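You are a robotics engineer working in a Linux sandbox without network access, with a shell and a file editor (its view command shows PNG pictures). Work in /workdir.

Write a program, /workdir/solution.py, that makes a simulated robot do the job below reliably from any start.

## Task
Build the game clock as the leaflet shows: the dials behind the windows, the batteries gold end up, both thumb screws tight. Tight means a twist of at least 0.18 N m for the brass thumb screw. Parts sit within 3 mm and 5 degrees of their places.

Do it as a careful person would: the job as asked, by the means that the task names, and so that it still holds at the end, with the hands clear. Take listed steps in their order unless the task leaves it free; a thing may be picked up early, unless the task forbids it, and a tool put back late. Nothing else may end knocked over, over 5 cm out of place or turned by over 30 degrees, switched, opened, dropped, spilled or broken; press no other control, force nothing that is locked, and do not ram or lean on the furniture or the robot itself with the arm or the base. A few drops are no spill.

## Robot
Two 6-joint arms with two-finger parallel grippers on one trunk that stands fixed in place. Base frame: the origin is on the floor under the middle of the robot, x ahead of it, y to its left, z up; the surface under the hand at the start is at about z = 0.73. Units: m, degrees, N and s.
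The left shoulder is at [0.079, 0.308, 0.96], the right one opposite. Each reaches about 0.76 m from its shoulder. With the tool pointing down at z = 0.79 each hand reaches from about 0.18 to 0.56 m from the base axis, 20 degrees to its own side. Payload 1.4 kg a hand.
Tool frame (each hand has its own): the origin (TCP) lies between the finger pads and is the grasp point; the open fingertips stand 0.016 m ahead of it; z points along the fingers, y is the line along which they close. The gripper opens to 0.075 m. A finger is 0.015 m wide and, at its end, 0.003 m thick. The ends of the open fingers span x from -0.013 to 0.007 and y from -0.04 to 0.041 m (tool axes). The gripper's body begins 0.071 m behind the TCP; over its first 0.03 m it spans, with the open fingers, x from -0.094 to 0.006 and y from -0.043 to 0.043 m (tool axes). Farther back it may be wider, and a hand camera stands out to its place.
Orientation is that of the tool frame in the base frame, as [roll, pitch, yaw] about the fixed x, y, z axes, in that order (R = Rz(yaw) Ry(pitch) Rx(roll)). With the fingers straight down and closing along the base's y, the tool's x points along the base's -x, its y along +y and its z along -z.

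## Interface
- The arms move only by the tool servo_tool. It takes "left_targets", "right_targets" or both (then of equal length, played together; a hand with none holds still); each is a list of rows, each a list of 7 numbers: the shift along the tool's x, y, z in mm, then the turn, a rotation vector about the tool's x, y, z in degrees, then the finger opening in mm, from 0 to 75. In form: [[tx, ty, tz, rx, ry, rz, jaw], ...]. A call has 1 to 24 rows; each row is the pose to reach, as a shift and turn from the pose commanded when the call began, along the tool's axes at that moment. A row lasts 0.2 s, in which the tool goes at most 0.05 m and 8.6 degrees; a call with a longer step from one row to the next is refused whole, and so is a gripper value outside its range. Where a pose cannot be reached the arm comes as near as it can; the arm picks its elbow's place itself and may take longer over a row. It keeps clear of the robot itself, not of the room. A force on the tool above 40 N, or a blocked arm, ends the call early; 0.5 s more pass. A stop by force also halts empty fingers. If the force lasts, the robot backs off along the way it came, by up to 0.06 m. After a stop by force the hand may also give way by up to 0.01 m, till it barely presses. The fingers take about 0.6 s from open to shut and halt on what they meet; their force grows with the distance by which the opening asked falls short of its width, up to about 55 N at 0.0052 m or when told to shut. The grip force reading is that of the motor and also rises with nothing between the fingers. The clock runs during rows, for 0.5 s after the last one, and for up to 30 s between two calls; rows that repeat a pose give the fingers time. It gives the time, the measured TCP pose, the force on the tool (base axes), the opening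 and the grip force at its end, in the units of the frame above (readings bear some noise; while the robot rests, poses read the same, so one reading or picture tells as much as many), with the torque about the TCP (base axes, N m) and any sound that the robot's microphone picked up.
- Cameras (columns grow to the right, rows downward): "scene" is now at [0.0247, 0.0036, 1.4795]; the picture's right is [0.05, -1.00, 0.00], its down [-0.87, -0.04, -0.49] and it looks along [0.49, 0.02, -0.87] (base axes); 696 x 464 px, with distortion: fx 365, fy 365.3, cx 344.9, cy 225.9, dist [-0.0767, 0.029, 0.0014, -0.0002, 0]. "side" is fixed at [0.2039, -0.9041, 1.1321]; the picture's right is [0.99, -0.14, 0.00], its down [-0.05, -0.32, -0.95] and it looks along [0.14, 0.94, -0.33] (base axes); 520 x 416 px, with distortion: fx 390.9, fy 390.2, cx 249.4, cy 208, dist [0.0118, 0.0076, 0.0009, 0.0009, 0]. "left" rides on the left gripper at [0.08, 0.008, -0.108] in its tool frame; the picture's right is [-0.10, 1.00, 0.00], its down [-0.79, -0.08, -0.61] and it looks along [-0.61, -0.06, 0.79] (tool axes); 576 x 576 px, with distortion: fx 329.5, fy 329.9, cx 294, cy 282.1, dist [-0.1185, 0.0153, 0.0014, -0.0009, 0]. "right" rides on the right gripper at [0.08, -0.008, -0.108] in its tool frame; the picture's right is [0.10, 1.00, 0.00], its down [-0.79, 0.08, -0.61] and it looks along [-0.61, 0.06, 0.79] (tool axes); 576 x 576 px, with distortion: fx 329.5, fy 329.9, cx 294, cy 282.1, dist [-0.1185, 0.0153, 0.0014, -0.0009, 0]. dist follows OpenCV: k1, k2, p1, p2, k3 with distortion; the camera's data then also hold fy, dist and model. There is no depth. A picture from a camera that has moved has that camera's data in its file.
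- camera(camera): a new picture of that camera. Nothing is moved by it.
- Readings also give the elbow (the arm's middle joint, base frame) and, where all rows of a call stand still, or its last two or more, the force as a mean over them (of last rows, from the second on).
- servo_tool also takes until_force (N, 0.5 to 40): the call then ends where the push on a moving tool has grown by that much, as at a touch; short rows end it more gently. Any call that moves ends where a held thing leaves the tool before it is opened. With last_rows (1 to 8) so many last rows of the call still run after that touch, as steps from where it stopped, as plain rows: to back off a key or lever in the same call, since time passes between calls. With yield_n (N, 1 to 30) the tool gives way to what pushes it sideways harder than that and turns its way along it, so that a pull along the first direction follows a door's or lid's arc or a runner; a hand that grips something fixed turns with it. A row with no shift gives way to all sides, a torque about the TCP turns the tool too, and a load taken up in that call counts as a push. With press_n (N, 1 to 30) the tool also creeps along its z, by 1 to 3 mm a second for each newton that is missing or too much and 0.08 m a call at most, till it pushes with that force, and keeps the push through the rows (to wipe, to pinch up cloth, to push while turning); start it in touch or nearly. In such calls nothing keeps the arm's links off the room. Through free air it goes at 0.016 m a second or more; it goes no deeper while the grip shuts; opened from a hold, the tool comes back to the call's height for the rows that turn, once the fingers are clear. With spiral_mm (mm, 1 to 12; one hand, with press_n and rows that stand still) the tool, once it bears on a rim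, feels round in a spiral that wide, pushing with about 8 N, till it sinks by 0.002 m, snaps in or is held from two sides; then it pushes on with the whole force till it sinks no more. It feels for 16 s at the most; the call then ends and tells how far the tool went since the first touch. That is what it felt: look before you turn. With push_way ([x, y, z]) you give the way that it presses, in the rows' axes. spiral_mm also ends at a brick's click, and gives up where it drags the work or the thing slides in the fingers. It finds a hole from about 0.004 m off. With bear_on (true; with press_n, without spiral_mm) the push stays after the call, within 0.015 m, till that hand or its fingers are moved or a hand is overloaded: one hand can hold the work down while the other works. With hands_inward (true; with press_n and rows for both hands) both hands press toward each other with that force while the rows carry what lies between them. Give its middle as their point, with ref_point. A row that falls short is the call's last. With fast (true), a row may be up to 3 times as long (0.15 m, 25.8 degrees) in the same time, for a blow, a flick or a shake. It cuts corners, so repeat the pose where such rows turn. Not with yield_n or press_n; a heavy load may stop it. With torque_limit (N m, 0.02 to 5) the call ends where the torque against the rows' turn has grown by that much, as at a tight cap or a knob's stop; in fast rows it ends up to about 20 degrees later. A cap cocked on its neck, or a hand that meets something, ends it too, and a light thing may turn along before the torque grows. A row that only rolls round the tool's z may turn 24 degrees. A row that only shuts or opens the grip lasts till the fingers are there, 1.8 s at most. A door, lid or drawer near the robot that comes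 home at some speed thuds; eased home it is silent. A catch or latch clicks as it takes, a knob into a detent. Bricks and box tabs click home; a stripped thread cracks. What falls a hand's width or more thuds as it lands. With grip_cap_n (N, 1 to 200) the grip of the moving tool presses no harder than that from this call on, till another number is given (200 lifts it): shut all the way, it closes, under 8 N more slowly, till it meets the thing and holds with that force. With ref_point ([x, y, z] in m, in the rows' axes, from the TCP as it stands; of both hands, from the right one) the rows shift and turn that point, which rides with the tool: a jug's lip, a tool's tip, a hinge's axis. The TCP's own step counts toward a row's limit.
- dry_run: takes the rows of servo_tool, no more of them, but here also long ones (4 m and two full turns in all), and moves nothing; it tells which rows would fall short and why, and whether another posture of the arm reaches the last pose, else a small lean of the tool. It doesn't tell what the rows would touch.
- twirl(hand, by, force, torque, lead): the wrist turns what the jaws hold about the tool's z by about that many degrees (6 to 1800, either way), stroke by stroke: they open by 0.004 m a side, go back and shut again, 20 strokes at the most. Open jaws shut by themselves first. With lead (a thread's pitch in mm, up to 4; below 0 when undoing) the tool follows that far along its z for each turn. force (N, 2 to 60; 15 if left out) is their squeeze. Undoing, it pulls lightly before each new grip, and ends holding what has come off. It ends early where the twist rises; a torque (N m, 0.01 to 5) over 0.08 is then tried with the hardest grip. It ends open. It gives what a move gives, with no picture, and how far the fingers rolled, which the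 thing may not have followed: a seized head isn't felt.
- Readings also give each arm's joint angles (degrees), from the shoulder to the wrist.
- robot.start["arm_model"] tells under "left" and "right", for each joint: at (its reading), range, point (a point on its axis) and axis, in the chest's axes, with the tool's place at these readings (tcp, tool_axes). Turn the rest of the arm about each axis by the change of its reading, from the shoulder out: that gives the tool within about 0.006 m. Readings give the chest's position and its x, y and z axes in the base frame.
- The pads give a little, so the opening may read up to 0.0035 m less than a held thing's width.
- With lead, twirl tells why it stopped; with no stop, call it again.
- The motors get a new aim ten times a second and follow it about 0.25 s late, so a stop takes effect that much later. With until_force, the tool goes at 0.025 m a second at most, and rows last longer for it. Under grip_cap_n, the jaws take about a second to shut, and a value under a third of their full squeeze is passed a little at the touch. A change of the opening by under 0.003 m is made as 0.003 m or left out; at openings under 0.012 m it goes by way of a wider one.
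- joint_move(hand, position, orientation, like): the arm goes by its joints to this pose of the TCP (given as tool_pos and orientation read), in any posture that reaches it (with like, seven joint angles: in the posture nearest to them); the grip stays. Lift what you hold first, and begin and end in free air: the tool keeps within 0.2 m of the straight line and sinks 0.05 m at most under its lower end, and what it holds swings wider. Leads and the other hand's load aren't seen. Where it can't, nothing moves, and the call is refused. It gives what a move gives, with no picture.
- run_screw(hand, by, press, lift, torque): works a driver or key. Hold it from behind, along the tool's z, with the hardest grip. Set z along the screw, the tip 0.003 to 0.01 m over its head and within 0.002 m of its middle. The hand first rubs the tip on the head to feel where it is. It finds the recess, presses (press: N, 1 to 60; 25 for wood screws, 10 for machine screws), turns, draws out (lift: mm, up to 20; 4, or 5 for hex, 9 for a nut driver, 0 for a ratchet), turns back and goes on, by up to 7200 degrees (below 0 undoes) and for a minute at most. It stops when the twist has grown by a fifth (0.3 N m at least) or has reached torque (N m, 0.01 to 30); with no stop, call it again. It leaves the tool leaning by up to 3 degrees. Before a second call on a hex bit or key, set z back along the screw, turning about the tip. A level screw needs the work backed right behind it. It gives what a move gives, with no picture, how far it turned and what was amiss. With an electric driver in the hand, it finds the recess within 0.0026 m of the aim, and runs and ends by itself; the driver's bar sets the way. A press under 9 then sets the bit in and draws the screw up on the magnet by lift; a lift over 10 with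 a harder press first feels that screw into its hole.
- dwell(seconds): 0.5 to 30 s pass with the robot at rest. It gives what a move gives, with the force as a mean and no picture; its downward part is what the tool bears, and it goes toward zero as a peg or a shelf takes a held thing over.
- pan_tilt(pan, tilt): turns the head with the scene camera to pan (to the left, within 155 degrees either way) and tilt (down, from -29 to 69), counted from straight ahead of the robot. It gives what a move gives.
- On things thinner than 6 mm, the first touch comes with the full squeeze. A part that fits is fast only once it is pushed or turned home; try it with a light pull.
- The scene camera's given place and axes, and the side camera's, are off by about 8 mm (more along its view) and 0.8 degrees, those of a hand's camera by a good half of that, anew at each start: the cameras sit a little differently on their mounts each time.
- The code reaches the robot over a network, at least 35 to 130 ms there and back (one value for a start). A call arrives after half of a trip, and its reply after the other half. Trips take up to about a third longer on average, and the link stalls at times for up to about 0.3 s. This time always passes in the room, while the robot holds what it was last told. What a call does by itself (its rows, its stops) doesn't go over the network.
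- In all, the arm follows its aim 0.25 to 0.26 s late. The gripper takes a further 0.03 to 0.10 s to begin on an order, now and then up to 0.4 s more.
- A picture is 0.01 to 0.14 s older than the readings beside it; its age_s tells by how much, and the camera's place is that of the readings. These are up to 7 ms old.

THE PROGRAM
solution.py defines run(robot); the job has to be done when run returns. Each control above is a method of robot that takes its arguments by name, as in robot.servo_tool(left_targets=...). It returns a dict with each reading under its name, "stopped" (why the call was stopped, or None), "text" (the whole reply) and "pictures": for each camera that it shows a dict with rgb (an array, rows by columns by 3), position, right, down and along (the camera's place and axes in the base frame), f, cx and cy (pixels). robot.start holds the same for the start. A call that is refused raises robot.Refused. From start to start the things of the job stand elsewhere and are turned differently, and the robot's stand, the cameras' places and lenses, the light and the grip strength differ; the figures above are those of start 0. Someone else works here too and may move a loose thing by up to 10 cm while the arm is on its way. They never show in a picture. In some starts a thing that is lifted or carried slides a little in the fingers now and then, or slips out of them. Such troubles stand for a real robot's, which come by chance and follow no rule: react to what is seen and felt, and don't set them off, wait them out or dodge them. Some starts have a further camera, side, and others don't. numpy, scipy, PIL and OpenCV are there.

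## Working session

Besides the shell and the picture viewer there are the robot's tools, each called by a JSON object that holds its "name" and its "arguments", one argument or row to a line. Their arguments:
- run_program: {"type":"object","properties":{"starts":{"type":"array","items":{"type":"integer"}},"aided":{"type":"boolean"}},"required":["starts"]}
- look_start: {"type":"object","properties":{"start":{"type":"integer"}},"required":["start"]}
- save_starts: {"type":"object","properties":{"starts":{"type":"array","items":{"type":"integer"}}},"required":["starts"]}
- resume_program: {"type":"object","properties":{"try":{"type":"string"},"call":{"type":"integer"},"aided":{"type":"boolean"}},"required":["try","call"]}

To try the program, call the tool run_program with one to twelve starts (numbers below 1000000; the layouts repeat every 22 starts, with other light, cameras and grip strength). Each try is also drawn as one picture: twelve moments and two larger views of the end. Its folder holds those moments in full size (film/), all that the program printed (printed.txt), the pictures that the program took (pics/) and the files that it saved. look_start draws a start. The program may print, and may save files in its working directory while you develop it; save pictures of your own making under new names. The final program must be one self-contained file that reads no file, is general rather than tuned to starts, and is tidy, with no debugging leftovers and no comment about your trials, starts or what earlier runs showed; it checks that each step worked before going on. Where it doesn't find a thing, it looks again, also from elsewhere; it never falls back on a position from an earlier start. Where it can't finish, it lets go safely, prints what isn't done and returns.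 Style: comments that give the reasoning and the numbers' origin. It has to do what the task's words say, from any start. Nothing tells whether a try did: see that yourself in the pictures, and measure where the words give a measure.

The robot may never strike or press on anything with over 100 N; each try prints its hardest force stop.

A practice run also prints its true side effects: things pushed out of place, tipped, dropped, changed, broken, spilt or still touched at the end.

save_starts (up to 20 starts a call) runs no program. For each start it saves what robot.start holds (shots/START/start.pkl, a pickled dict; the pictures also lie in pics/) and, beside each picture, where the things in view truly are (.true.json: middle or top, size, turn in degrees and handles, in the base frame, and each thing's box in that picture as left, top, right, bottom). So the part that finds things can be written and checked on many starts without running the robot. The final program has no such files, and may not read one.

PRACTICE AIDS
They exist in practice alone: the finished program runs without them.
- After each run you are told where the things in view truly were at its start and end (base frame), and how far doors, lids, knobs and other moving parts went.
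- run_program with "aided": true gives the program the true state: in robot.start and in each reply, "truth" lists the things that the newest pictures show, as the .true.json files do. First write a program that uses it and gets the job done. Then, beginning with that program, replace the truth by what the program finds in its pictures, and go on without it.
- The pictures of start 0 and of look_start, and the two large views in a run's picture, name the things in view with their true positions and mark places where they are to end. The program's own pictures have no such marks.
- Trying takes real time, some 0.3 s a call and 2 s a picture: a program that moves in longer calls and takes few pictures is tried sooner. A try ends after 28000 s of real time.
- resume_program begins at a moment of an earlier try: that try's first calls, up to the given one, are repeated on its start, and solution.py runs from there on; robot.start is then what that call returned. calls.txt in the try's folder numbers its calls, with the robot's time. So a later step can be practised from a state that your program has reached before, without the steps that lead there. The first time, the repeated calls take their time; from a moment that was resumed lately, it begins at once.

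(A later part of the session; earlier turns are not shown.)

```bash
cd /workdir; cat src/50_world.py
```

```text
# ---------------------------------------------------------------------------------- world

class Thing:
    """A part or a holder. Its pose counts from its parent: the base, an arm's tool or a thing."""

    def __init__(self, kind, slot, local):
        self.kind, self.shape, self.slots = kind, SHAPES[kind], slice(slot, slot + 6)
        self.local, self.parent = local, None
        self.belief = 0  # grows with each sighting, falls when it is missed in plain view
        self.facing = 0  # evidence that it is not turned end for end
        self.seen = -1  # the number of the last picture that showed it
        self.hidden = False  # the last picture could not tell
        self.play = None  # how it may have slid in the fingers or stuck above its seat (covariance)
        self.failures = []  # poses of the tool in which it could not be gripped
        self.speed, self.track = np.zeros(3), None  # if it rolls; and when and where it showed

    def pose(self):
        if self.parent is None:
            return self.local
        return (self.parent.tool() if isinstance(self.parent, Arm) else self.parent.pose()) @ self.local

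    def ahead(self, seconds):
        return shifted(self.pose(), self.speed * seconds)

    def time_it(self, time):
        """Finds its speed from two sightings. A round part on its side may wander on for minutes."""
        T = self.pose()
        if self.parent or self.kind not in ROUND or abs(T[2, 2]) > 0.15:
            self.speed, self.track = np.zeros(3), None
        elif self.track is None or time > self.track[0] + 30 or T[:3, 2] @ self.track[1][:3, 2] < 0.9:
            self.track = time, T
        elif time > self.track[0] + 4:
            way = (self.middle() - apply(self.track[1], self.shape.middle)) * (1, 1, 0)
            self.speed, self.track = way / (time - self.track[0]) * (norm(way) > 5 * MM), (time, T)

    def place(self, parent, T):
        self.parent, self.local, self.play = parent, np.eye(4), None
        self.speed = self.speed * (parent is None)
        self.local = inv(self.pose()) @ T

    def root(self):
        """The arm that carries it, by itself or on something else; None if it stands."""
        return self.parent.root() if isinstance(self.parent, Thing) else self.parent

    def middle(self):
        return apply(self.pose(), self.shape.middle)


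class Fit:
    """A shape fitted to a picture, with its pose in the camera; see View.align and View.check."""

    def __init__(self, *results):
        self.motion, self.matrix, self.vector, self.support, self.marks = results[:5]
        self.agree, self.spill, self.share = results[5:]
        self.pose, self.score, self.end_on = None, None, False


# Scores of fits run up to 1: one that needs no second thought, one that will do for a new
# thing, and one that will do for a thing where it was expected.
SURE, FRESH, GOOD = 0.8, 0.72, 0.62
UNIQUE = ("case", "closed case", "top", "pane holder")


class World:
    """All that is known: a Kalman filter over the arms' errors and the things' poses."""
    ROOM = 40  # things, with some to spare for false ones

    def __init__(self, start):
        self.arms = [Arm("left", 0, start), Arm("right", 36, start)]
        self.things, self.pictures, self.time = [], 0, start["time_s"]
        self.case = None  # the one that is built on, once that is settled
        self.sought = set(SHAPES) - {"closed case"}  # the kinds that may lie on the table
        self.astray = set()  # the kinds that are missed, and may have fallen anywhere
        self.excused = []  # things that were just missed in a picture, but then found in their place
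        self.P = block_diag(*[arm.prior()[1] for arm in self.arms], np.zeros((6 * self.ROOM,) * 2))
        self.ground, self.rng = Ground(self.arms), np.random.default_rng(0)

    # -- the filter

    def sway(self, owner, camera=False):
        """The motion of a tool, a camera or a thing, in base axes, for each error."""
        M = np.zeros((6, len(self.P)))
        if isinstance(owner, Arm):
            M[:, owner.slots] = owner.sway(camera)
        elif owner is not None:
            M = self.sway(owner.parent)
            M[:, owner.slots] += adjoint(owner.pose())
        return M

    def update(self, H, matrix, vector, noise=0):
        """Takes in information (matrix, vector) on the motion H @ errors, plus some noise."""
        PH = self.P @ H.T
        gain = PH @ np.linalg.inv(np.eye(len(H)) + matrix @ (H @ PH + noise))
        change = gain @ vector
        self.P -= gain @ matrix @ PH.T
        self.P = (self.P + self.P.T) / 2
        for arm in self.arms:
            arm.errors += change[arm.slots].reshape(6, 6)
        for thing in self.things:
            thing.local = thing.local @ nudge(change[thing.slots])

    def moved(self, arm, travel):
        """Forgets an arm's drift after so much joint travel; it holds for about 30 degrees."""
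        keep = np.exp(-travel / (30 * DEG))
        drift = np.arange(18, 24) + arm.slots.start
        arm.errors[3] *= keep
        self.P[drift] *= keep
        self.P[:, drift] *= keep
        self.P[drift, drift] += (1 - keep ** 2) * Arm.DOUBT[18:24] ** 2

    def tick(self, time):
        """Lets things roll on, for half a minute after they last showed."""
        for thing in self.children(None):
            if thing.speed.any() and self.time < thing.track[0] + 30:
                thing.local = thing.ahead(time - self.time)
                self.unsettle(thing, spread((1, 1, 0), (0, 0, 1)) * (time - self.time))
        self.time = time

    def doubt(self, thing, covariance, frame=None):
        """A covariance of motions in this frame, or about a thing's middle, in the thing's axes."""
        A = adjoint(inv(thing.pose()) @ (pose(p=thing.middle()) if frame is None else frame))
        return A @ covariance @ A.T

    def unsettle(self, thing, covariance, frame=None):
        self.P[thing.slots, thing.slots] += self.doubt(thing, covariance, frame)

    def attach(self, thing, parent):
        """Gives a thing a new parent where it is, and carries the errors over."""
        T = thing.pose()
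        H = adjoint(inv(T)) @ (self.sway(thing) - self.sway(parent))
        self.P[thing.slots] = H @ self.P
        self.P[:, thing.slots] = self.P @ H.T
        thing.place(parent, T)

    def reset(self, thing, T, covariance, parent=None, frame=None):
        """Starts a thing's estimate anew at pose T."""
        thing.place(parent, T)
        self.P[thing.slots] = self.P[:, thing.slots] = 0
        self.unsettle(thing, covariance, frame)

    def add(self, kind, T, covariance, parent=None):
        used = {thing.slots.start for thing in self.things}
        thing = Thing(kind, min(set(range(72, len(self.P), 6)) - used), T)
        self.things.append(thing)
        self.reset(thing, T, covariance, parent)
        return thing

    def forget(self, thing):
        for child in self.children(thing):
            self.forget(child)
        self.things.remove(thing)

    def children(self, parent):
        return [thing for thing in self.things if thing.parent is parent]

    def named(self, *kinds):
        return sorted((t for t in self.things if t.kind in kinds), key=lambda t: -t.belief)

    def obstacles(self, *without):
        """(shape, pose) of everything that is not in a hand."""
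        return [(t.shape, t.pose()) for t in self.things if t.root() not in without + tuple(self.arms)
                and t not in without and t.parent not in without]

    # -- pictures

    def scene(self, arm, without=None):
        """What can hide something from an arm's camera, in that camera's axes."""
        back = inv(arm.camera())
        return [(t.shape, back @ t.pose()) for t in self.things if t is not without and t.kind != "pane"]

    def other_arm(self, arm):
        """The pixels that the other arm covers in this arm's picture."""
        other = next(a for a in self.arms if a is not arm)
        frames = other.frames()
        centres, radii = arm_spheres(frames)
        seen = apply(inv(arm.camera()), np.vstack([apply(frames[-1], hand_points(other.width)), centres]))
        mask, pixels = np.zeros(arm.lens.size[::-1], np.uint8), arm.lens.project(seen)
        sizes = (np.r_[HAND_RADII, radii] + 3 * MM) * arm.lens.f[0] / np.maximum(seen[:, 2], 0.02)
        for pixel, size in zip(pixels[seen[:, 2] > 0.02], sizes[seen[:, 2] > 0.02]):
            cv2.circle(mask, pixel.round().astype(int).tolist(), int(size) + 1, 1, -1)
        return mask > 0

    def gauge(self, arm, view):
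        """Finds the camera's place on its mount from the fingertips, when table is behind them."""
        T = inv(arm.eye())
        if sum(abs(width - arm.width) < 0.02 for width in arm.gauged) >= 2 or self.children(arm):
            return
        pixels = arm.lens.project(apply(T, arm.finger_marks(T)[0]))
        behind = lookup(view.colours, pixels[:, None] + grid((-20, 0, 20), (-25, -10)))
        if np.mean(behind == COLOURS.index("table")) < 0.65 or \
                np.mean(np.isin(behind, (COLOURS.index("table"), COLOURS.index("dark")))) < 0.97:
            return
        H = adjoint(inv(arm.tool())) @ (self.sway(arm) - self.sway(arm, True))
        found = view.align(arm.finger_marks, T, H @ self.P @ H.T + spread(0.05, 0.02), self.rng)
        if found and found[3] > 0.8:
            # Blur makes the thin tips look thicker, so their distance is not taken from this.
            along = np.r_[0.03 * unit(FINGER[0, 0] * Z - arm.eye()[:3, 3]), 0, 0, 0]
            self.update(H, *found[1:3], np.outer(along, along))
            arm.gauged.append(arm.width)

    def trial(self, arm, view, shape, T, prior, others, certain=False):
        """Fits a shape near pose T (base frame) to a picture. None if the picture can't tell.

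        Unless it is certain what the thing is, more of its colour beside it speaks against it.
        If it is certain, a close view of a corner is as good as a far view of most of it.
        """
        T = inv(arm.camera()) @ T
        found = view.align(lambda at: view.marks(shape, at, others), T, prior, self.rng)
        if found is None:
            return None
        fit = Fit(*found, *view.check(shape, T @ nudge(found[0]), others))
        fit.pose = T @ nudge(fit.motion)
        if (rim := shape.end_rim(inv(fit.pose)[:3, 3])) is not None:
            # A rim by itself tells in which direction it lies (to 0.7 px), and no more.
            way = rim - inv(fit.pose)[:3, 3]
            H = adjoint(inv(pose(swing(Z, way), rim)))[:2] * arm.lens.f[0] / (0.7 * norm(way))
            fit.matrix, fit.vector, fit.end_on = H.T @ H, H.T @ H @ fit.motion, True
        fit.share = max(fit.share, min(fit.marks / 200, 0.7) * (certain and shape.radius > 0.1))
        fit.score = fit.support - 2 * max(fit.spill - 0.02, 0) * (not certain) - max(0.55 - fit.agree, 0)
        fit.score -= max(fit.motion @ np.linalg.solve(prior, fit.motion) - 20, 0) / 40
        here, there = self.stems(arm, view, shape, arm.camera() @ fit.pose)
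        fit.dev = here, there  # DEV
        fit.score += 0.15 * here - 0.4 * max(there - here, 0)
        return fit

    def stems(self, arm, view, shape, T):
        """How plainly a lying part's stem shows where it should, and on the head's other side."""
        if not level_stem(shape, T):
            return 0, 0
        return [view.stem(shape, inv(arm.camera()) @ way) for way in (T, end_for_end(shape, T))]

    def relation(self, arm, thing):
        """The motion of a thing against an arm's camera, in its own axes, for each error."""
        return adjoint(inv(thing.pose())) @ (self.sway(thing) - self.sway(arm, True))

    def sight(self, arm, view, thing, extra=0):
        H = self.relation(arm, thing)
        fit = self.trial(arm, view, thing.shape, thing.pose(), H @ self.P @ H.T + spread(0.05, 0.02) + extra,
                         self.scene(arm, thing), thing.parent is not None or thing is self.case or thing.belief > 2)
        self.note(arm, view, thing.kind, fit, "old")  # DEV
        return fit

    def second_sight(self, arm, view, thing):
        """Seeks a thing that fits badly farther off, as far as its play goes."""
        fit = self.sight(arm, view, thing)
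        if fit and fit.score <= SURE and thing.play is not None:
            wider = self.sight(arm, view, thing, thing.play)
            if not (wider and wider.share > 0.3 and wider.score > max(fit.score + 0.1, GOOD)):
                wider = thing.parent is arm and fit.score < GOOD and self.swung(arm, view, thing, fit.score + 0.2)
            if wider:
                self.P[thing.slots, thing.slots] += thing.play
                return wider
        return fit

    def swung(self, arm, view, thing, least):
        """Finds a thing that has swung round between the pads, if it fits at least so well.

        Brass mirrors the wood and never fits well there, so it is the stem that has to show.
        """
        local, stemmed = thing.local, thing.shape in STEMMED
        best = max(least, 0.5 if stemmed else FRESH), None, local
        for angle in np.array([18, -18, 36, -36, 54, -54, 72, -72]) * DEG:
            thing.local = pose(about(Y, angle), PAD * Z) @ pose(p=-PAD * Z) @ local
            fit = self.sight(arm, view, thing, thing.play)
            if fit and fit.share > 0.5 and fit.score > best[0] and not fit.end_on and (
                    not stemmed or view.stem(thing.shape, fit.pose) > 0.3):
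                best = fit.score, fit, thing.local
        thing.local = best[2]
        return best[1]

    def accept(self, arm, thing, fit):
        """Takes in a fit's edges, unless they contradict what has been learnt since it began."""
        H, now = self.relation(arm, thing), gap(thing.pose(), arm.camera() @ fit.pose)
        vector = fit.vector + fit.matrix @ (now - fit.motion)
        prior = H @ self.P @ H.T + spread(0.05, 0.02)
        motion = np.linalg.solve(fit.matrix + np.linalg.inv(prior), vector)
        if motion @ np.linalg.solve(prior, motion) + (motion - now) @ fit.matrix @ (motion - now) > 40:
            return False
        # All edges of a thing may be off alike, by half a pixel; that tells on a small, far one.
        way, radius = thing.middle() - arm.camera()[:3, 3], thing.shape.radius
        bias = 0.5 * norm(way) / arm.lens.f[0] * np.r_[1, 1, norm(way) / radius, [1 / radius] * 3]
        noise = self.doubt(thing, np.diag(bias ** 2), pose(swing(Z, way), thing.middle()))
        self.update(H, fit.matrix, vector, noise * (thing.parent is None))
        thing.seen, thing.belief = self.pictures, min(thing.belief + 1, 4)
        return True

    def turn_over(self, arm, view, case):
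        """The case fits its outline either way round; its windows and wells tell which is right."""
        others = self.scene(arm, case)
        for sign, turned in ((1, np.eye(4)), (-1, HALF_TURN)):
            T = inv(arm.camera()) @ case.pose() @ turned
            points, across, step, plain = view.marks(case.shape, T, others)
            x, y, z = points.T / MM
            # The windows' rims, and the wells and the edge of the block that they are in.
            own = (y < -36.5) | (np.abs(z - 74) < 0.5) & (y > 5) & (y < 28) & (np.abs(x) > 12)
            if own.any():
                pixels, normals, _ = view.slopes(T, points[own], across[own])
                strength = view.crossings(pixels, normals, step[own], plain[own], 1.5)[1].max(1)
                case.facing += sign * np.sum(strength - 0.25) / 20
        if case.facing < 0:
            case.facing *= -1
            self.flip(case)

    def slacks(self, kind, T, view, blob):
        """The doubts about a new thing's pose, each with its handicap. It lies flat on the
        table, or else it leans or stands on another thing that it touches."""
        tilt = 2 if kind == "screw" else 0.3 if kind in ROUND else 0.1
        yield 0, spread((30, 30, 0.15 + tilt / 5), (tilt, tilt, 10))
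        points = apply(T, SHAPES[kind].body)
        beside = lookup(view.labels, blob[::len(blob) // 300 + 1, None] + grid((-4, 4), (-4, 4)))
        if kind in PINCHES and kind != "case" and (np.mean(beside == COLOURS.index("pine")) > 0.03 or any(
                t.shape.distance(apply(inv(t.pose()), points)).min() < 3 * MM
                for t in self.children(None) if t.kind != kind and t.shape.radius > 0.04)):
            yield 0.12, spread((30, 30, 6), (12, 12, 10))

    def unexplained(self, arm, view, margin=3):
        """A picture's labels without the things that are known to be there."""
        labels = view.labels.copy()
        for thing in self.things:
            if thing.kind != "pane" and (thing.seen == self.pictures or thing.root() or thing.hidden):
                labels[view.outline(thing.shape, inv(arm.camera()) @ thing.pose(), margin)] = UNSEEN
        return labels

    def blobs(self, arm, labels, colour, level=0.03):
        """The pixels of each patch of a colour that has a part's size at this level above the table."""
        mask = cv2.morphologyEx((labels == COLOURS.index(colour)).astype(np.uint8), cv2.MORPH_OPEN, np.ones((2, 2)))
        count, blobs, boxes, _ = cv2.connectedComponentsWithStats(mask)
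        for i in 1 + np.argsort(-boxes[1:count, 4])[:10]:
            left, top, width, height, area = boxes[i]
            window = np.s_[max(top - 6, 0):top + height + 6, max(left - 6, 0):left + width + 6]
            inside = (blobs[window] == i).astype(np.uint8)
            rim = labels[window][cv2.dilate(inside, np.ones((11, 11))) > cv2.dilate(inside, np.ones((5, 5)))]
            # Pictures of the parts on the leaflet have white all round; a tab has its movement.
            ground = np.isin(rim, [COLOURS.index(c) for c in ("table", "dark")[:1 + (colour == "red")]])
            blob = np.argwhere(inside)[:, ::-1] + (window[1].start, window[0].start)
            way = arm.camera()[:3, :3] @ arm.lens.rays(blob.mean(0))[0]
            depth = (TABLE + level - arm.camera()[2, 3]) / min(way[2], -1e-3)
            size = area * (depth / arm.lens.f[0] / MM) ** 2
            if area >= 14 and ground.mean() > 0.12 and depth * norm(way) < 0.75 and \
                    SIZES[colour][0] < size < SIZES[colour][1]:
                yield blob

    def discover(self, arm, view, colour, doubtful):
        """Tries the kinds that this colour stands for on each blob that nothing explains.

        doubtful: the fits of known things that were only fair; a new guess has to beat them.
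        """
        kinds = [kind for kind in SIGNS[colour] if kind in self.sought]
        labels = self.unexplained(arm, view)
        for blob in self.blobs(arm, labels, colour) if kinds else ():
            if np.mean(lookup(labels, blob) == UNSEEN) > 0.5:
                continue
            # The usual way of lying comes first, unless another fits clearly better.
            guesses = sorted(((score * (0.85 if n else 1), T, kind, n)
                              for kind in kinds for n, rest in enumerate(RESTING[kind])
                              for score, T in view.guess(kind, rest, colour, blob, labels, arm.camera(), self.rng)),
                             key=lambda guess: -guess[0])
            best = None
            for score, T, kind, lie in guesses[:4]:
                if score < max(0.3 * len(blob), 0.7 * guesses[0][0]):
                    break
                shape = SHAPES[kind]
                if np.diff(self.stems(arm, view, shape, T)) > 0.5:
                    T = end_for_end(shape, T)
                rivals = [t for t in self.children(None) if t.seen < self.pictures and t.kind in SIGNS[colour]
                          and norm(t.middle() - apply(T, shape.middle)) < 0.025 + 0.3 * shape.radius
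                          and (t is not self.case or t.kind == kind)]
                others = [(t.shape, inv(arm.camera()) @ t.pose()) for t in self.things
                          if t.kind != "pane" and t not in rivals and t.parent not in rivals]
                for handicap, slack in self.slacks(kind, T, view, blob):
                    fit = self.trial(arm, view, shape, T, self.pinned(arm, shape, T, slack), others)
                    self.note(arm, view, kind, fit, f"new{lie} {handicap}")  # DEV
                    if fit and fit.share > (0.75 if colour == "pine" else 0.4) and \
                            not self.collides(shape, arm.camera() @ fit.pose):
                        fit.score -= handicap + 0.08 * (lie > 0) + 0.3 * max(0.9 - fit.share, 0)
                        fit.score -= 0.2 * (fit.end_on and bool(rivals))
                        if best is None or fit.score > best[0].score:
                            best = fit, kind, T, slack, rivals
            if best and best[0].score > max([FRESH] + [doubtful[t].score + 0.05 for t in best[4] if t in doubtful]):
                thing = self.admit(arm, *best)
                labels[view.outline(thing.shape, inv(arm.camera()) @ thing.pose(), 3)] = UNSEEN

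    def discover_stray(self, arm, view, kind, doubtful):
        """Seeks a fallen part in any pose, on or against anything: wherever its colours show
        in the picture, but not in a drawing of all that is known.

        A part that may not be in its seat is left out of the drawing; then the better fit wins.
        """
        shape, camera = SHAPES[kind], arm.camera()
        unsure = next((t for t in doubtful if t.kind == kind and t.parent is self.case and t.belief <= 2
                       and t.seen < self.pictures and not t.hidden), None)
        scene = self.scene(arm, unsure)
        ticks = [np.arange(1, n, 3) for n in arm.lens.size[::-1]]
        rays = arm.lens.rays(grid(*ticks)[:, ::-1])
        depth, drawn, _ = cast(scene, rays)
        depth = np.minimum(depth, (camera[2, 3] - TABLE) / np.maximum(-rays @ camera[2, :3], 1e-3))
        depth, drawn = (a.reshape(len(ticks[0]), -1).repeat(3, 0).repeat(3, 1) for a in (depth, drawn))
        own = np.flatnonzero(AGREE[np.unique(shape.tint)].max(0) > 0.5)
        labels = np.where((drawn > 0) & ~np.isin(view.labels, [*own, UNSEEN]), np.uint8(0), view.labels)
        for label in own:
            expected = (AGREE[drawn, label] > 0.5) | ~AGREE.any(1)[drawn]
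            labels[(labels == label) & (cv2.dilate(expected.astype(np.uint8), np.ones((9, 9))) > 0)] = UNSEEN
        colour, slack = next(c for c in SIGNS if kind in SIGNS[c]), spread(4, 12)
        for blob in list(self.blobs(arm, labels, colour, 0.07))[:3]:
            fits = []
            poses = camera @ view.tumble(kind, colour, blob, labels, depth, self.rng)
            for T in poses[self.ground.at(self.ground.inside, apply(poses, shape.middle)) >= 0]:
                fit = self.trial(arm, view, shape, T, self.pinned(arm, shape, T, slack), scene)
                self.note(arm, view, kind, fit, "stray")  # DEV
                rivals = [unsure] if unsure and norm(unsure.middle() - apply(T, shape.middle)) < 0.03 else []
                if fit and fit.share > 0.6 and not fit.end_on and not self.collides(shape, camera @ fit.pose) and \
                        fit.score > max([FRESH] + [doubtful[t].score + 0.1 for t in rivals]):
                    fits.append((fit, kind, T, slack, rivals))
            if fits:
                self.admit(arm, *max(fits, key=lambda found: found[0].score))
                return

    def pinned(self, arm, shape, T, slack):
        """The doubt about a guess, in its own axes: its blob fixes it across the line of sight."""
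        middle, slots = apply(T, shape.middle), np.s_[arm.slots, arm.slots]
        A, H = adjoint(inv(T) @ pose(p=middle)), adjoint(inv(T)) @ arm.sway(True)
        sideways = adjoint(inv(pose(swing(Z, middle - arm.camera()[:3, 3]), middle)) @ T)[:2]
        sideways /= 2 * MM + 0.04 * shape.radius
        return np.linalg.inv(np.linalg.inv(A @ slack @ A.T + H @ self.P[slots] @ H.T) + sideways.T @ sideways)

    def collides(self, shape, T):
        inner = apply(T, shape.skin - shape.normal * 3 * MM)
        return any(np.mean(t.shape.distance(apply(inv(t.pose()), inner)) < 0) > 0.15
                   for t in self.things if t.seen == self.pictures)

    def admit(self, arm, fit, kind, T, slack, rivals):
        """Takes in a new sighting. If that kind is missed near by, it is the same thing, moved."""
        gone = [t for t in self.children(None) if t.seen < self.pictures and t.kind == kind and
                (kind in UNIQUE or not t.hidden) and norm(t.middle() - apply(T, SHAPES[kind].middle)) < 0.13]
        thing = next((t for t in rivals + gone if t.kind == kind), None)
        if thing is None:
            if len(self.things) > self.ROOM - 3:
                self.forget(min(self.children(None), key=lambda t: t.belief))
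            thing = self.add(kind, T, slack)
            if kind == "pane holder" and "pane" in self.sought:
                # The pane stands 15 mm deep in the slot, which leaves it a little play.
                self.add("pane", shifted(T, 5 * MM * Z), spread((0.6, 0.6, 0.1), (0.8, 0.8, 0.2)), thing)
        else:
            backward = T[:3, 0] @ thing.pose()[:3, 0] < 0
            self.reset(thing, T, slack)
        self.accept(arm, thing, fit)
        if thing in rivals + gone and backward and kind in UNIQUE:
            self.flip(thing)
        for rival in rivals:
            if rival is not thing:
                self.forget(rival)
        return thing

    def flip(self, thing):
        """Turns a thing's estimate end for end."""
        A = adjoint(HALF_TURN)
        thing.local = thing.local @ HALF_TURN
        self.P[thing.slots] = A @ self.P[thing.slots]
        self.P[:, thing.slots] = self.P[:, thing.slots] @ A.T

    def digest(self, arm, picture):
        """Takes in a picture of an arm's camera, made where the arm now stands."""
        self.pictures += 1
        view = View(picture, arm.lens)
        self.gauge(arm, view)
        view.hide(arm.mask(arm.width, 3 if arm.gauged else 18) | self.other_arm(arm))
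        if self.case and not self.case.root():
            # The work on the case pushes it about.
            self.case.play = self.doubt(self.case, spread((6, 6, 0), (0, 0, 3)))
        # What shows whole and plainly fixes the camera first; the rest is then sought closely.
        doubtful = {}
        for first in (True, False):
            for thing in sorted(self.things, key=lambda t: (t.kind == "pane", -t.shape.radius)):
                if thing.seen < self.pictures and (first or thing in doubtful):
                    fit = self.sight(arm, view, thing) if first else self.second_sight(arm, view, thing)
                    thing.hidden = fit is None or fit.share < 0.5
                    if fit:
                        # The case is not left in doubt, as the parts in it are sought from it.
                        plain = fit.share > (0.75 if first else 0.15) and fit.score > SURE
                        plain |= not first and thing is self.case and fit.share > 0.4 and fit.score > GOOD
                        if not (plain and self.accept(arm, thing, fit)):
                            doubtful[thing] = fit
        for colour in SIGNS:
            self.discover(arm, view, colour, doubtful)
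        for kind in sorted(self.astray):
            self.discover_stray(arm, view, kind, doubtful)
        for thing, fit in doubtful.items():
            if thing in self.things and thing.seen < self.pictures:
                if fit.share > 0.4 and fit.score > GOOD:
                    self.accept(arm, thing, fit)
                elif fit.share > 0.6 and fit.agree < 0.2 and fit.support < 0.65 and thing not in self.excused and (
                        not isinstance(thing.parent, Thing) or thing.parent.seen == self.pictures):
                    thing.belief = max(thing.belief - 2, 0)
        for thing in self.named("case"):
            if thing.seen == self.pictures and not self.children(thing):
                self.turn_over(arm, view, thing)
        for thing in self.children(None):
            if thing.belief <= 0 and thing is not self.case:
                self.forget(thing)
            elif thing.seen == self.pictures:
                thing.time_it(self.time)
        self.ground.record(self.unexplained(arm, view, 5), arm.lens, arm.camera(),
                           [t for t in self.children(None) if t.seen == self.pictures])
        return view

    def note(self, *a):  # DEV
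        pass  # DEV
```

```bash
cd /workdir; cat src/40_vision.py; cat dev/rig.py
```

```text
# --------------------------------------------------------------------------------- vision

# Edges are sought in these mixtures of R, G and B; brightness counts little, since shadows
# change it too.
MIX = np.array([[1, -0.5, -0.5], [0, 0.87, -0.87], [0.2, 0.2, 0.2]], np.float32)
PAINT_MIX = np.array(list(PAINT.values())) @ MIX.T

# Typical looks of each colour in light, in shade and (brass) when it mirrors the table:
# log(R / G), log(B / G) and log(G / the table's G), each channel raised by 8 against noise.
LOOKS = {"table": ((-0.75, 0, 0), (-0.5, 0, 0.3), (-0.75, -0.03, -0.7), (-0.38, 0, 0.3)),
         "wood": ((0.5, -0.5, -0.6), (0.33, -0.3, -0.3), (0.5, -0.35, -1.3), (0.25, -0.3, -1.0)),
         "pine": ((0.08, -0.25, 0.6), (0.05, -0.35, -0.1), (0.05, -0.18, 0.7)),
         "brass": ((0.25, -1.2, 0.2), (0.2, -0.7, 0.5), (0.1, -1.2, -0.6), (-0.25, -0.9, -0.8),
                   (0.45, -0.95, -1.15)),
         "orange": ((0.75, -1.0, -0.2), (0.62, -0.55, 0.1)),
         "red": ((1.25, -0.05, -0.7), (0.8, 0, -0.2)),
         "blue": ((-0.8, 0.8, -0.8), (-0.6, 0.5, -1.1)),
         "dark": ((0, 0.05, -0.9), (0, 0, -1.7), (-0.25, 0, -1.3), (-0.05, 0.03, -0.25)),
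         "white": ((0, 0, 0.8), (-0.08, 0, 0.45), (0, 0.02, 0.25))}


def colour_table():
    """The nearest look for each cell of a grid over the three logarithms (16 steps a unit)."""
    looks = np.array(sum(LOOKS.values(), ()))
    names = np.array([COLOURS.index(name) for name in LOOKS for _ in LOOKS[name]], np.uint8)
    ticks = np.arange(-40, 40) / 16
    return np.array([names[norm((grid([red], ticks, ticks)[:, None] - looks) * (1, 1, 0.3)).argmin(1)]
                     for red in ticks]).reshape(80, 80, 80)


def agreement():
    """What a label (column) says for a surface of a colour (row): 1 for it, below 0 against."""
    table = np.full((len(COLOURS), UNSEEN + 1), -1.0, np.float32)
    table[:, COLOURS.index("table")], table[:, UNSEEN] = -1.5, 0
    np.fill_diagonal(table, 1)
    mistakes = {"wood": dict(dark=0, orange=0.3, brass=0, pine=-0.3), "pine": dict(white=0.3),
                "white": dict(pine=0, dark=-0.3), "orange": dict(wood=0, brass=0.3),
                "brass": dict(wood=0, pine=0, dark=0, orange=0.25), "blue": dict(dark=0),
                "dark": dict(wood=-0.3, table=-0.5), "hole": dict(dark=1, wood=0),
                "thread": dict(white=2, dark=1, pine=1, brass=0)}
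    for colour, labels in mistakes.items():
        table[COLOURS.index(colour), [COLOURS.index(label) for label in labels]] = list(labels.values())
    table[[COLOURS.index(colour) for colour in ("steel", "glass", "slot", "bezel", "stem")]] = 0
    # A polished stem mirrors the table when it stands, and the ceiling when it lies.
    table[COLOURS.index("stem"), [COLOURS.index(label) for label in ("white", "dark", "pine")]] = 1, 0.4, 0.4
    return table


LABELS, AGREE = colour_table(), agreement()


class Lens:
    """A camera's optics, and what its pictures have told of its colour cast and exposure."""
    casts, exposure = (), PAINT["table"][1]

    def __init__(self, picture):
        self.f = np.array([picture["f"], picture["fy"]])
        self.centre = np.array([picture["cx"], picture["cy"]])
        self.dist = np.array(picture["dist"], float)
        self.size = np.array(picture["rgb"].shape[1::-1])

    def project(self, points):
        """Pixels of points in the camera's axes; those behind it land far outside."""
        depth = np.maximum(points[..., 2], 5 * MM)
        x, y = points[..., 0] / depth, points[..., 1] / depth
        k1, k2, p1, p2, k3 = self.dist
        r = np.minimum(x * x + y * y, 4)
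        gain = 1 + r * (k1 + r * (k2 + r * k3))
        seen = np.stack([x * gain + 2 * p1 * x * y + p2 * (r + 2 * x * x),
                         y * gain + 2 * p2 * x * y + p1 * (r + 2 * y * y)], -1)
        return np.where(depth[..., None] > 5 * MM, np.clip(seen, -3, 3), -3) * self.f + self.centre

    def rays(self, pixels):
        K = np.array([[self.f[0], 0, self.centre[0]], [0, self.f[1], self.centre[1]], Z])
        flat = cv2.undistortPointsIter(np.asarray(pixels, float).reshape(-1, 1, 2), K, self.dist,
                                       None, None, (cv2.TERM_CRITERIA_COUNT, 15, 0))
        return np.c_[flat[:, 0], np.ones(len(flat))]


def lookup(image, pixels):
    """An image's values at pixels; its border stands for everything outside."""
    u = np.clip(pixels[..., 0] + 0.5, 0, image.shape[1] - 1).astype(int)
    v = np.clip(pixels[..., 1] + 0.5, 0, image.shape[0] - 1).astype(int)
    return image[v, u]


def cast(scene, rays):
    """Casts camera rays at (shape, pose) pairs; what they miss is taken for table."""
    depth, colour, face = np.full(len(rays), 9.0), np.zeros(len(rays), int), np.zeros(len(rays), int)
    ways = unit(rays)
    for shape, T in scene:
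        middle = apply(T, shape.middle)
        near = np.flatnonzero(norm(middle - ways * (ways @ middle)[:, None]) < shape.radius)
        if len(near):
            found = shape.cast(inv(T)[:3, 3], rays[near] @ T[:3, :3])
            first = found[0] < depth[near]
            depth[near[first]], colour[near[first]], face[near[first]] = (a[first] for a in found)
    return depth, colour, face


class View:
    """One picture, with its colours sorted out and the robot's own hand masked."""

    def __init__(self, picture, lens):
        self.lens = lens
        rgb = cv2.GaussianBlur(picture["rgb"].astype(np.float32), (0, 0), 0.7)
        # The grey gripper body fills the bottom middle of every picture: the white reference.
        height, width = rgb.shape[:2]
        grey = rgb[-height // 10:, 2 * width // 5:3 * width // 5].mean((0, 1))
        lens.casts += (grey / grey[1],)
        rgb /= np.median(lens.casts, 0)
        log = np.log(rgb + 8)
        red, blue = log[..., 0] - log[..., 1], log[..., 2] - log[..., 1]
        teal = rgb[::4, ::4, 1][(red[::4, ::4] < -0.45) & (np.abs(blue[::4, ::4]) < 0.2)]
        if len(teal) > 800:
            lens.exposure = float(np.median(teal))
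        self.exposure = lens.exposure  # DEV
        self.features = rgb @ MIX.T * np.float32(PAINT["table"][1] / lens.exposure)
        cells = (np.clip(a * 16 + 40.5, 0, 79).astype(np.uint8)
                 for a in (red, blue, log[..., 1] - np.float32(np.log(lens.exposure + 8))))
        self.light = cv2.dilate(self.features[..., 2], np.ones((5, 5)))
        self.colours = LABELS[tuple(cells)]
        self.labels = self.colours

    def hide(self, mask):
        self.labels = np.where(mask, np.uint8(UNSEEN), self.colours)

    def marks(self, shape, T, others):
        """The edges of a shape at pose T that should show, among the other things.

        Returns points on them, the direction across each and the step of colour that way. A
        crease within one colour has a step of unknown sign, and so has mirroring steel.
        """
        pixel = norm(apply(T, shape.middle)) / self.lens.f[0]
        piece, spot, way = shape.edges(inv(T)[:3, 3], pixel * np.clip(shape.radius / pixel / 25, 3, 8))
        points = shape.place(piece, spot)
        seen = apply(T, points)
        keep = lookup(self.labels, self.lens.project(seen)) != UNSEEN
        if (rim := shape.end_rim(inv(T)[:3, 3])) is not None:
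            keep &= np.abs(points[:, 2] - rim[2]) < 1.5 * MM
        keep = np.flatnonzero(keep)
        seen = seen[keep]
        across = unit(np.cross(seen, way[keep] @ T[:3, :3].T))
        ray, aside = seen / seen[:, 2:], across * 1.3 / self.lens.f[0]
        found = cast([(shape, T)] + others, np.vstack([ray, ray - aside, ray + aside]))
        depth, colour, face = (a.reshape(3, -1) for a in found)
        # Where no table lies behind a thing, it is mostly a light wall or the leaflet.
        beyond = lookup(self.colours, self.lens.project(np.array([ray - 4 * aside, ray + 4 * aside])))
        colour[1:][(depth[1:] >= 9) & (beyond == COLOURS.index("white"))] = COLOURS.index("white")
        plain = colour[1] == colour[2]
        shows = ~plain | (face[1] != face[2]) | (np.abs(depth[1] - depth[2]) > 8 * MM)
        shows &= depth[0] > seen[:, 2] - 0.6 * MM
        step = PAINT_MIX[colour[2]] - PAINT_MIX[colour[1]] * ~plain[:, None]
        plain |= np.isin(colour[1:], (COLOURS.index("steel"), COLOURS.index("stem"))).any(0)
        keep = keep[shows]
        self.dev = piece[keep], spot[keep]  # DEV
        return points[keep], across[shows] @ T[:3, :3], step[shows], plain[shows]

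    def slopes(self, T, points, across):
        """Where marks fall, their normals there, and how far a small motion moves them."""
        seen = apply(T, points)
        pixels = self.lens.project(seen)
        by_axis = (self.lens.project(seen[:, None] + T[:3, :3].T * 1e-5) - pixels[:, None]) / 1e-5
        along = np.einsum("nk,nkp->np", np.cross(across, seen @ T[:3, :3]), by_axis)
        normals = unit(along[:, ::-1] * (1, -1))
        normals *= np.sign(np.einsum("nk,nkp,np->n", across, by_axis, normals))[:, None]
        slope = np.einsum("nkp,np->nk", by_axis, normals)
        return pixels, normals, np.c_[slope, np.cross(points, slope)]

    def crossings(self, pixels, normals, step, plain, reach):
        """Edges of the right colour step along each normal: offsets and strengths (0 to 1)."""
        offsets = np.arange(-reach - 1.5, reach + 1.6, 0.5)
        profile = 0
        for aside in (-1.2, 0, 1.2):
            at = (pixels + aside * normals[:, ::-1] * (1, -1))[:, None] + offsets[:, None] * normals[:, None]
            profile = profile + cv2.remap(self.features, at.astype(np.float32), None, cv2.INTER_LINEAR,
                                          borderMode=cv2.BORDER_REPLICATE) / 3
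        rise = np.einsum("nsk,nk->ns", profile[:, 4:] - profile[:, :-4], unit(step))
        rise[plain] = np.abs(rise[plain])
        before, here, after = rise[:, :-2], rise[:, 1:-1], rise[:, 2:]
        # Steps under 2 are grain; a third of the expected step counts in full.
        full = np.clip(norm(step) / 3, 6, 18)[:, None]
        strength = np.clip((here - 2) / full, 0, 1) * (here >= before) * (here > after)
        fine = 0.25 * np.clip((before - after) / np.minimum(before - 2 * here + after, -1e-6), -1, 1)
        return offsets[3:-3] + fine, strength

    def search(self, T, marks, prior, rng):
        """The motion within the prior that lays the most marks on edges (cross-entropy search)."""
        points, across, step, plain = (m[::len(m) // 200 + 1] for m in marks)
        pixels, normals, J = self.slopes(T, points, across)
        doubt = np.sqrt(np.einsum("ni,ij,nj->n", J, prior, J).mean())
        if doubt < 0.6:
            return np.zeros(6)
        reach = int(min(3.5 * doubt + 2, 45))
        strength = self.crossings(pixels, normals, step, plain, reach)[1] * np.where(plain, 0.4, 1)[:, None]
        root = np.linalg.cholesky(prior)
        J, mean, scatter = J @ root, np.zeros(6), np.eye(6) * 1.5
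        for _ in range(6):
            blur = max(0.35 * np.sqrt(np.einsum("ni,ij,nj->n", J, scatter, J).mean()), 0.7)
            bell = np.exp(-0.5 * (np.arange(-int(6 * blur), int(6 * blur) + 1) / (2 * blur)) ** 2)
            near = np.minimum(cv2.filter2D(strength, -1, bell[None], borderType=cv2.BORDER_CONSTANT), 1)
            tries = np.vstack([mean, rng.multivariate_normal(mean, scatter, 400)])
            column = np.clip((tries @ J.T + reach) * 2 + 0.5, 0, near.shape[1] - 1).astype(int)
            score = 60 * near[np.arange(len(J)), column].mean(1) - 0.5 * norm(tries) ** 2
            best = tries[np.argsort(-score)[:24]]
            mean, scatter = best[:8].mean(0), np.cov(best.T) + 0.05 * scatter
        return root @ mean

    def align(self, marker, T, prior, rng):
        """Fits a pose near T (with this covariance) to the edges that marker(pose) names.

        Returns the motion from T, the edges' information on it (matrix, vector), the share of
        the clear marks that were found and their number; None if too little of the thing shows.
        """
        marks = marker(T)
        if len(marks[0]) < 10:
            return None
        motion = self.search(T, marks, prior, rng)
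        if motion.any():
            marks = marker(T @ nudge(motion))
        points, across, step, plain = marks
        # An edge has to show if its colours differ well, unless it lies in deep shade.
        lit = lookup(self.light, self.lens.project(apply(T @ nudge(motion), points))) > 17
        clear = ~plain & (norm(step) > 25) & lit
        if clear.sum() < 8:
            return None
        stiffness = np.linalg.inv(prior)
        for reach, soft in ((4, 1.5), (3, 1.0), (2, 0.7), (2, 0.5), (2, 0.5)):
            pixels, normals, J = self.slopes(T @ nudge(motion), points, across)
            offsets, strength = self.crossings(pixels, normals, step, plain, reach)
            pick = np.arange(len(J)), (strength * np.exp(-(offsets / reach) ** 2)).argmax(1)
            offsets, strength = offsets[pick], strength[pick]
            # A mark is good to 0.7 px. Beyond 60 marks, more of them share the same errors.
            weight = strength * np.where(plain, 0.4, 1) / (1 + (offsets / soft) ** 2)
            weight /= 0.7 ** 2 * max(1, weight.sum() / 60)
            matrix = J.T @ (J * weight[:, None])
            vector = J.T @ (weight * offsets) + matrix @ motion
            motion = np.linalg.solve(matrix + stiffness, vector)
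        self.fit = pixels, normals, offsets, strength, marks  # DEV
        # A long thing that has slid along itself misses only its ends, so the direction in
        # which the fewest edges are found counts as much as all the others.
        found = (strength > 0.3) & (np.abs(offsets) < 1.2) & clear
        A, B = (normals[m].T @ normals[m] + 1.5 * np.eye(2) for m in (clear, found))
        weakest = np.linalg.eigvals(np.linalg.solve(A, B)).real.min()
        return motion, matrix, vector, (found.sum() / clear.sum() + weakest) / 2, clear.sum()

    def match(self, shape, T, labels):
        """The area (px) of a shape at poses T whose colours agree with the labels, less that
        of the colours that don't. Only faces turned away are taken as hidden."""
        seen = apply(T, shape.skin)
        facing = np.maximum(-np.sum(seen * (shape.normal @ np.swapaxes(T[..., :3, :3], -1, -2)), -1), 0)
        area = shape.area * facing * self.lens.f.prod() / norm(seen) ** 3
        return np.sum(area * AGREE[shape.tint, lookup(labels, self.lens.project(seen))], -1)

    def outline(self, shape, T, margin):
        """A mask of all that a shape covers, grown by a margin (px)."""
        mask = np.zeros(self.labels.shape, np.uint8)
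        seen = apply(T, shape.body)
        if seen[:, 2].max() > 0.02:
            hull = cv2.convexHull(self.lens.project(seen[seen[:, 2] > 0.02]).round().astype(np.int32))
            cv2.fillConvexPoly(mask, hull, 1)
            cv2.polylines(mask, [hull], True, 1, 2 * margin + 1)
        return mask > 0

    def check(self, shape, T, others):
        """Compares the picture's colours with a shape at pose T.

        Returns how well they agree on its visible part (up to 1), how much of its main colour
        lies unexplained just outside it (as a share of that part), and that part's share.
        """
        pixels = self.lens.project(apply(T, shape.body))
        low, high = np.clip([pixels.min(0), pixels.max(0)], -0.3 * self.lens.size, 1.3 * self.lens.size)
        step = max((high - low).max() / 44, 0.7)
        ticks = [np.arange(a - 5 * step, b + 5 * step, step) for a, b in zip(low, high)]
        pixels = grid(*ticks)
        rays, label = self.lens.rays(pixels), lookup(self.labels, pixels)
        (depth, colour, _), behind = cast([(shape, T)], rays), cast(others, rays)[0]
        covers = (depth < 9).reshape(len(ticks[0]), -1).astype(np.uint8)
        shows = (depth < behind + MM) & (depth < 9) & (label != UNSEEN)
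        telling = shows & AGREE[colour].any(1)
        if not telling.any():
            return 1, 0, shows.sum() / (covers.sum() + 1)
        fringe = (cv2.dilate(covers, np.ones((11, 11))) > cv2.dilate(covers, np.ones((3, 3)))).ravel()
        spill = fringe & (behind >= 9) & (label == shape.colour[0])
        return AGREE[colour, label][telling].mean(), spill.sum() / telling.sum(), shows.sum() / covers.sum()

    def stem(self, shape, T):
        """How plainly a stem shows at pose T (0 to 1): as a strip that differs from both its
        sides, be it bright or dark. It may lie 3 mm off."""
        radius, _, half = shape.half[-1]
        line = apply(T, np.outer(np.linspace(0.25, 1.5, 6) * half, Z))
        aside = unit(np.cross(line[0], T[:3, 2]))
        offsets = np.add.outer(np.array([0, -1, 1]) * (radius + 2.5 * MM), np.linspace(-3, 3, 5) * MM)
        pixels = self.lens.project(line + offsets[..., None, None] * aside)
        looks = lookup(self.features, pixels)
        contrast = norm(looks[1:] - looks[0]).min(0) * (lookup(self.labels, pixels[0]) != UNSEEN)
        # The head reaches 13 mm from its middle, and has bright and dark strips of its own.
        beyond = norm(np.cross(unit(line), apply(T, shape.centre[0]))) > 14 * MM
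        return np.clip(contrast * beyond / 15 - 0.5, 0, 1).mean(1).max()

    def guess(self, kind, rest, colour, blob, labels, camera, rng):
        """The places and turns on the table at which a kind, lying so, best explains a blob:
        (score, pose) of the best, and of the best that is turned clearly otherwise."""
        shape, sign = SHAPES[kind], COLOURS.index(colour)
        key = apply(rest, shape.skin[shape.tint == sign].mean(0))
        way = camera[:3, :3] @ self.lens.rays(blob.mean(0))[0]
        spot = camera[:3, 3] + way * (TABLE + key[2] - camera[2, 3]) / min(way[2], -0.05)
        size = np.r_[[0.25 * shape.skin[shape.tint == sign].std(0).max() + MM] * 2, 0.2]
        # Each eighth of a turn has its own search, so that no direction is lost early.
        sectors = 1 if kind in ROUND and abs(rest[2, 2]) > 0.99 else 8
        best = np.c_[np.tile(spot[:2], (sectors, 1)), np.arange(sectors) * np.pi / 4]
        for shrink in (1.8, 1.2, 0.7, 0.4, 0.2):
            tries = best[:, None] + rng.normal(0, size * shrink, (len(best), 14, 3)) * (np.arange(14) > 0)[:, None]
            poses = pose(about(Z, tries[..., 2]), tries * (1, 1, 0) + TABLE * Z) @ shifted(rest, -key * (1, 1, 0))
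            score = self.match(shape, inv(camera) @ poses, labels)
            pick = np.arange(len(best)), score.argmax(1)
            best, poses, score = tries[pick], poses[pick], score[pick]
            if shrink == 1.2:
                best = best[np.argsort(-score)[:4]]
        first = score.argmax()
        period = 1 if kind in ROUND + ("movement", "case", "closed case") else 2
        turned = np.flatnonzero(np.cos(period * (best[:, 2] - best[first, 2])) < 0.8)
        return [(score[i], poses[i]) for i in [first, *turned[np.argsort(-score[turned])[:1]]]]

    def tumble(self, kind, colour, blob, labels, depth, rng):
        """The three poses, turned anyhow, in which a kind best explains a blob. Each is set back
        along its line of sight until it touches what lies behind it, at these depths."""
        shape, ray = SHAPES[kind], self.lens.rays(blob.mean(0))[0]
        coloured = shape.skin[shape.tint == COLOURS.index(colour)]
        turns = Rotation.from_quat(rng.normal(size=(400, 4))).as_matrix()[:, None]
        asides = np.zeros((400, 1, 3))
        for shrink, count in ((1, 12), (0.7, 8), (0.45, 5), (0.25, 3), (0.12, 3), (0, 3)):
            far = np.full(turns.shape[:2], lookup(depth, blob.mean(0)) - shape.radius)
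            for _ in range(3):
                poses = pose(turns, far[..., None] * ray + asides - turns @ coloured.mean(0))
                seen = apply(poses, shape.body[::3])
                far += np.clip((lookup(depth, self.lens.project(seen)) - seen[..., 2]).min(-1), -0.03, 0.03)
            score = self.match(shape, poses, labels)
            order = np.argsort(-score.max(1))[:count]
            pick = order, score.argmax(1)[order]
            noise = rng.normal(0, shrink, (2, count, 24, 3)) * (np.arange(24) > 0)[:, None]
            turns = turn(noise[0] * 18 * DEG) @ turns[pick][:, None]
            asides = asides[pick][:, None] + noise[1] * (4 * MM, 4 * MM, 0)
        return poses[pick]
"""development wrapper: logs everything for replay, saves checkpoints for resume_program"""
import sys,pickle,time,cv2,numpy as np,traceback,glob,os
sys.path.insert(0,'/workdir/dev')
import sol
from sol import *
np.set_printoptions(precision=2,suppress=True,linewidth=200)
LOG=open('rec.pkl','wb')
def rec(*a): pickle.dump(a,LOG);LOG.flush()
def hlog(self,what,*a):
    if what=='read': rec('read',{k:v for k,v in a[0].items() if k!='pictures'})
    elif what=='look':
        p=dict(a[0]);p['rgb']=cv2.imencode('.png',p['rgb'])[1];rec('look',self.arm.name,p,[x.side.copy() for x in self.world.arms],pickle.dumps((self.world.arms,self.world.things,self.world.P[:72+6*26,:72+6*26].astype(float),self.world.pictures,self.world.case,self.world.sought)))
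    else: rec(what,self.arm.name,*a)
Hand.log=hlog
class Counted:
    def __init__(s,robot,n=0): s.robot,s.n,s.start,s.Refused=robot,n,robot.start,robot.Refused
    def __getattr__(s,k):
        def f(**kw):
            s.n+=1;return getattr(s.robot,k)(**kw)
        return f
def checkpoint(b,name):
    r=b.hands[0].robot
    for h in b.hands: h.robot=None;h.reply={k:v for k,v in h.reply.items() if k!='pictures'}
    pickle.dump((b,r.n),open('c%d.pkl'%r.n,'wb'));print('== %s | call %d look %d t %.0f cpu %.0f'%(name,r.n,b.world.pictures,b.active.reply['time_s'],time.process_time()))
    for h in b.hands: h.robot=r
Builder.mark=checkpoint
def restore(robot,path):
    b,n=pickle.load(open(path,'rb'));r=Counted(robot,n) if robot else None
    for h in b.hands: h.robot=r
    for t in b.world.things:
        t.shape=SHAPES[t.kind]
        if not hasattr(t,'speed'): t.speed,t.track=np.zeros(3),None
    if not hasattr(b.world,'time'): b.world.time=max(h.reply['time_s'] for h in b.hands)
    if not hasattr(b,'placed'): b.placed=b.world.case is not None and b.site is None
    old=b.seats;b.planner=Planner(b.world,b.hands);b.seats=b.planner.seats
    for s,o in zip(b.seats,old): s.thing,s.twist=o.thing,o.twist
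    for h in b.hands: h.balks=getattr(h,'balks',0)
    b.scout.lure=getattr(b.scout,'lure',1.);b.shoves=getattr(b,'shoves',4);b.world.astray=set();b.world.excused=getattr(b.world,'excused',None) or []
    return b
def begin(robot):
    rec('start',robot.start)
    return Builder(Counted(robot))
def inventory(b):
    for t in b.world.things:
        T=t.pose();print('  ',t.kind,t.belief,np.round(t.middle()*1000),'yaw %.0f tilt %.0f'%(np.arctan2(T[1,0],T[0,0])/DEG,angle_between(T[:3,2],Z)/DEG))
def quiet(f):
    def g(*a):
        out=sys.stdout;sys.stdout=open('log.txt','w',buffering=1)
        try: f(*a)
        except Exception: traceback.print_exc(file=sys.stdout);print('CRASH')
        sys.stdout=out;L=open('log.txt').read().splitlines();T={}
        for l in L:
            if l.startswith(('Trouble','Giving','The ','CRASH')): T[l[:90]]=T.get(l[:90],0)+1
        print(' | '.join('%dx %s'%(n,l.replace('Trouble: ','')) for l,n in T.items())[:600])
    return g
@quiet
def whole(robot):
    b=begin(robot);b.attempt(b.survey);inventory(b);b.build();b.finish();checkpoint(b,'end')
@quiet
def onward(robot,path):
    b=restore(robot,path);b.build();b.finish();checkpoint(b,'end')
```

```bash
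cd /workdir; grep -n "twists\|twirl\|turned" runs/039_start*/log.txt | cut -c1-200; grep -n "tightening screw 1" runs/039_start140/log.txt | head -3
```

```text
runs/039_start133/log.txt:247:twirl left tilt 0 stroke 150 t 926.1
runs/039_start133/log.txt:265:  twists [0.   0.   0.15 0.22 0.25 0.27 0.32] 0.07
runs/039_start133/log.txt:266:  turned 2205
runs/039_start133/log.txt:269:twirl right tilt 0 stroke 150 t 971.1
runs/039_start133/log.txt:287:  twists [0.   0.   0.11 0.17 0.22 0.24 0.24 0.32 0.38] 0.06
runs/039_start133/log.txt:288:  turned 2202
runs/039_start135/log.txt:247:twirl left tilt 0 stroke 150 t 842.6
runs/039_start135/log.txt:265:  twists [0.   0.   0.17 0.31 0.2  0.24 0.26 0.35] 0.05
runs/039_start135/log.txt:266:  turned 2199
runs/039_start135/log.txt:269:twirl left tilt 10 stroke 150 t 1080.3
runs/039_start135/log.txt:287:  twists [0.   0.   0.22 0.31 0.33] 0.04
runs/039_start135/log.txt:288:  turned 2192
runs/039_start136/log.txt:259:twirl right tilt 0 stroke 150 t 801.3
runs/039_start136/log.txt:277:  twists [0.0, 0.0, 100.0, 10.9, 14.9, 20.1] 0.04
runs/039_start136/log.txt:278:  turned 2196
runs/039_start136/log.txt:281:twirl right tilt 0 stroke 150 t 1046.8
runs/039_start136/log.txt:299:  twists [0.   0.   0.21 0.35 0.27] 0.07
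runs/039_start136/log.txt:300:  turned 2195
runs/039_start139/log.txt:260:twirl right tilt 0 stroke 150 t 1065.8
runs/039_start139/log.txt:278:  twists [0.   0.   0.17 0.23 0.25 0.3  0.27] 0.07
runs/039_start139/log.txt:279:  turned 2203
runs/039_start139/log.txt:282:twirl right tilt 0 stroke 150 t 1319.2
runs/039_start139/log.txt:308:  turned 3450
runs/039_start139/log.txt:312:twirl right tilt 0 stroke 150 t 1663.9
runs/039_start139/log.txt:338:  turned 3450
runs/039_start139/log.txt:344:twirl right tilt 0 stroke 150 t 2006.8
runs/039_start139/log.txt:352:twirl right tilt 0 stroke 150 t 2032.2
runs/039_start139/log.txt:357:twirl right tilt 0 stroke 150 t 2049.9
runs/039_start140/log.txt:253:twirl left tilt 0 stroke 150 t 1189.1
runs/039_start140/log.txt:271:  twists [0.   0.   0.18 0.24 0.25 0.21 0.22 0.19 0.19 0.11 0.26 0.2  0.34 0.43] 0.07
runs/039_start140/log.txt:272:  turned 2223
runs/039_start142/log.txt:305:twirl left tilt 0 stroke 150 t 774.3
runs/039_start142/log.txt:324:  twists [0.   0.   0.13 0.21 0.23 0.24 0.25 0.24 0.22 0.32 0.31] 0.08
runs/039_start142/log.txt:325:  turned 2212
runs/039_start142/log.txt:328:twirl left tilt 0 stroke 150 t 1205.2
runs/039_start142/log.txt:346:  twists [0.0, 0.0, 110.0, 14.3, 17.2, 16.6] 0.07
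runs/039_start142/log.txt:347:  turned 2195
runs/039_start147/log.txt:249:twirl left tilt 0 stroke 150 t 757.0
runs/039_start147/log.txt:268:  twists [0.   0.   0.15 0.2  0.25 0.34 0.32] 0.06
runs/039_start147/log.txt:269:  turned 2201
runs/039_start147/log.txt:272:twirl right tilt 0 stroke 150 t 859.3
runs/039_start147/log.txt:291:  twists [0.   0.   0.18 0.2  0.21 0.29 0.33] 0.07
runs/039_start147/log.txt:292:  turned 2214
runs/039_start148/log.txt:273:twirl left tilt 0 stroke 150 t 850.2
runs/039_start148/log.txt:291:  twists [0.   0.   0.19 0.2  0.23 0.28 0.34] 0.06
runs/039_start148/log.txt:292:  turned 2201
runs/039_start148/log.txt:295:twirl left tilt 0 stroke 150 t 1084.9
runs/039_start148/log.txt:313:  twists [0.0, 0.0, 180.0, 12.0, 14.9, 14.9] 0.07
runs/039_start148/log.txt:314:  turned 2199
runs/039_start149/log.txt:241:twirl right tilt 0 stroke 150 t 794.7
runs/039_start149/log.txt:259:  twists [0.   0.   0.18 0.26 0.25 0.35 0.41] 0.06
runs/039_start149/log.txt:260:  turned 2201
runs/039_start149/log.txt:263:twirl left tilt 0 stroke 150 t 676.3
runs/039_start149/log.txt:281:  twists [0.   0.   0.21 0.26 0.3 ] 0.04
runs/039_start149/log.txt:282:  turned 2196
runs/039_start153/log.txt:245:twirl left tilt 0 stroke 150 t 972.2
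runs/039_start153/log.txt:263:  twists [0.   0.   0.21 0.36 0.28] 0.06
runs/039_start153/log.txt:264:  turned 2195
runs/039_start153/log.txt:267:twirl left tilt 0 stroke 150 t 1224.1
runs/039_start153/log.txt:285:  twists [0.   0.   0.12 0.26 0.25 0.23 0.28 0.31] 0.06
runs/039_start153/log.txt:286:  turned 2199
252:== tightening screw 1 | call 707 look 188 t 1237 cpu 146
```

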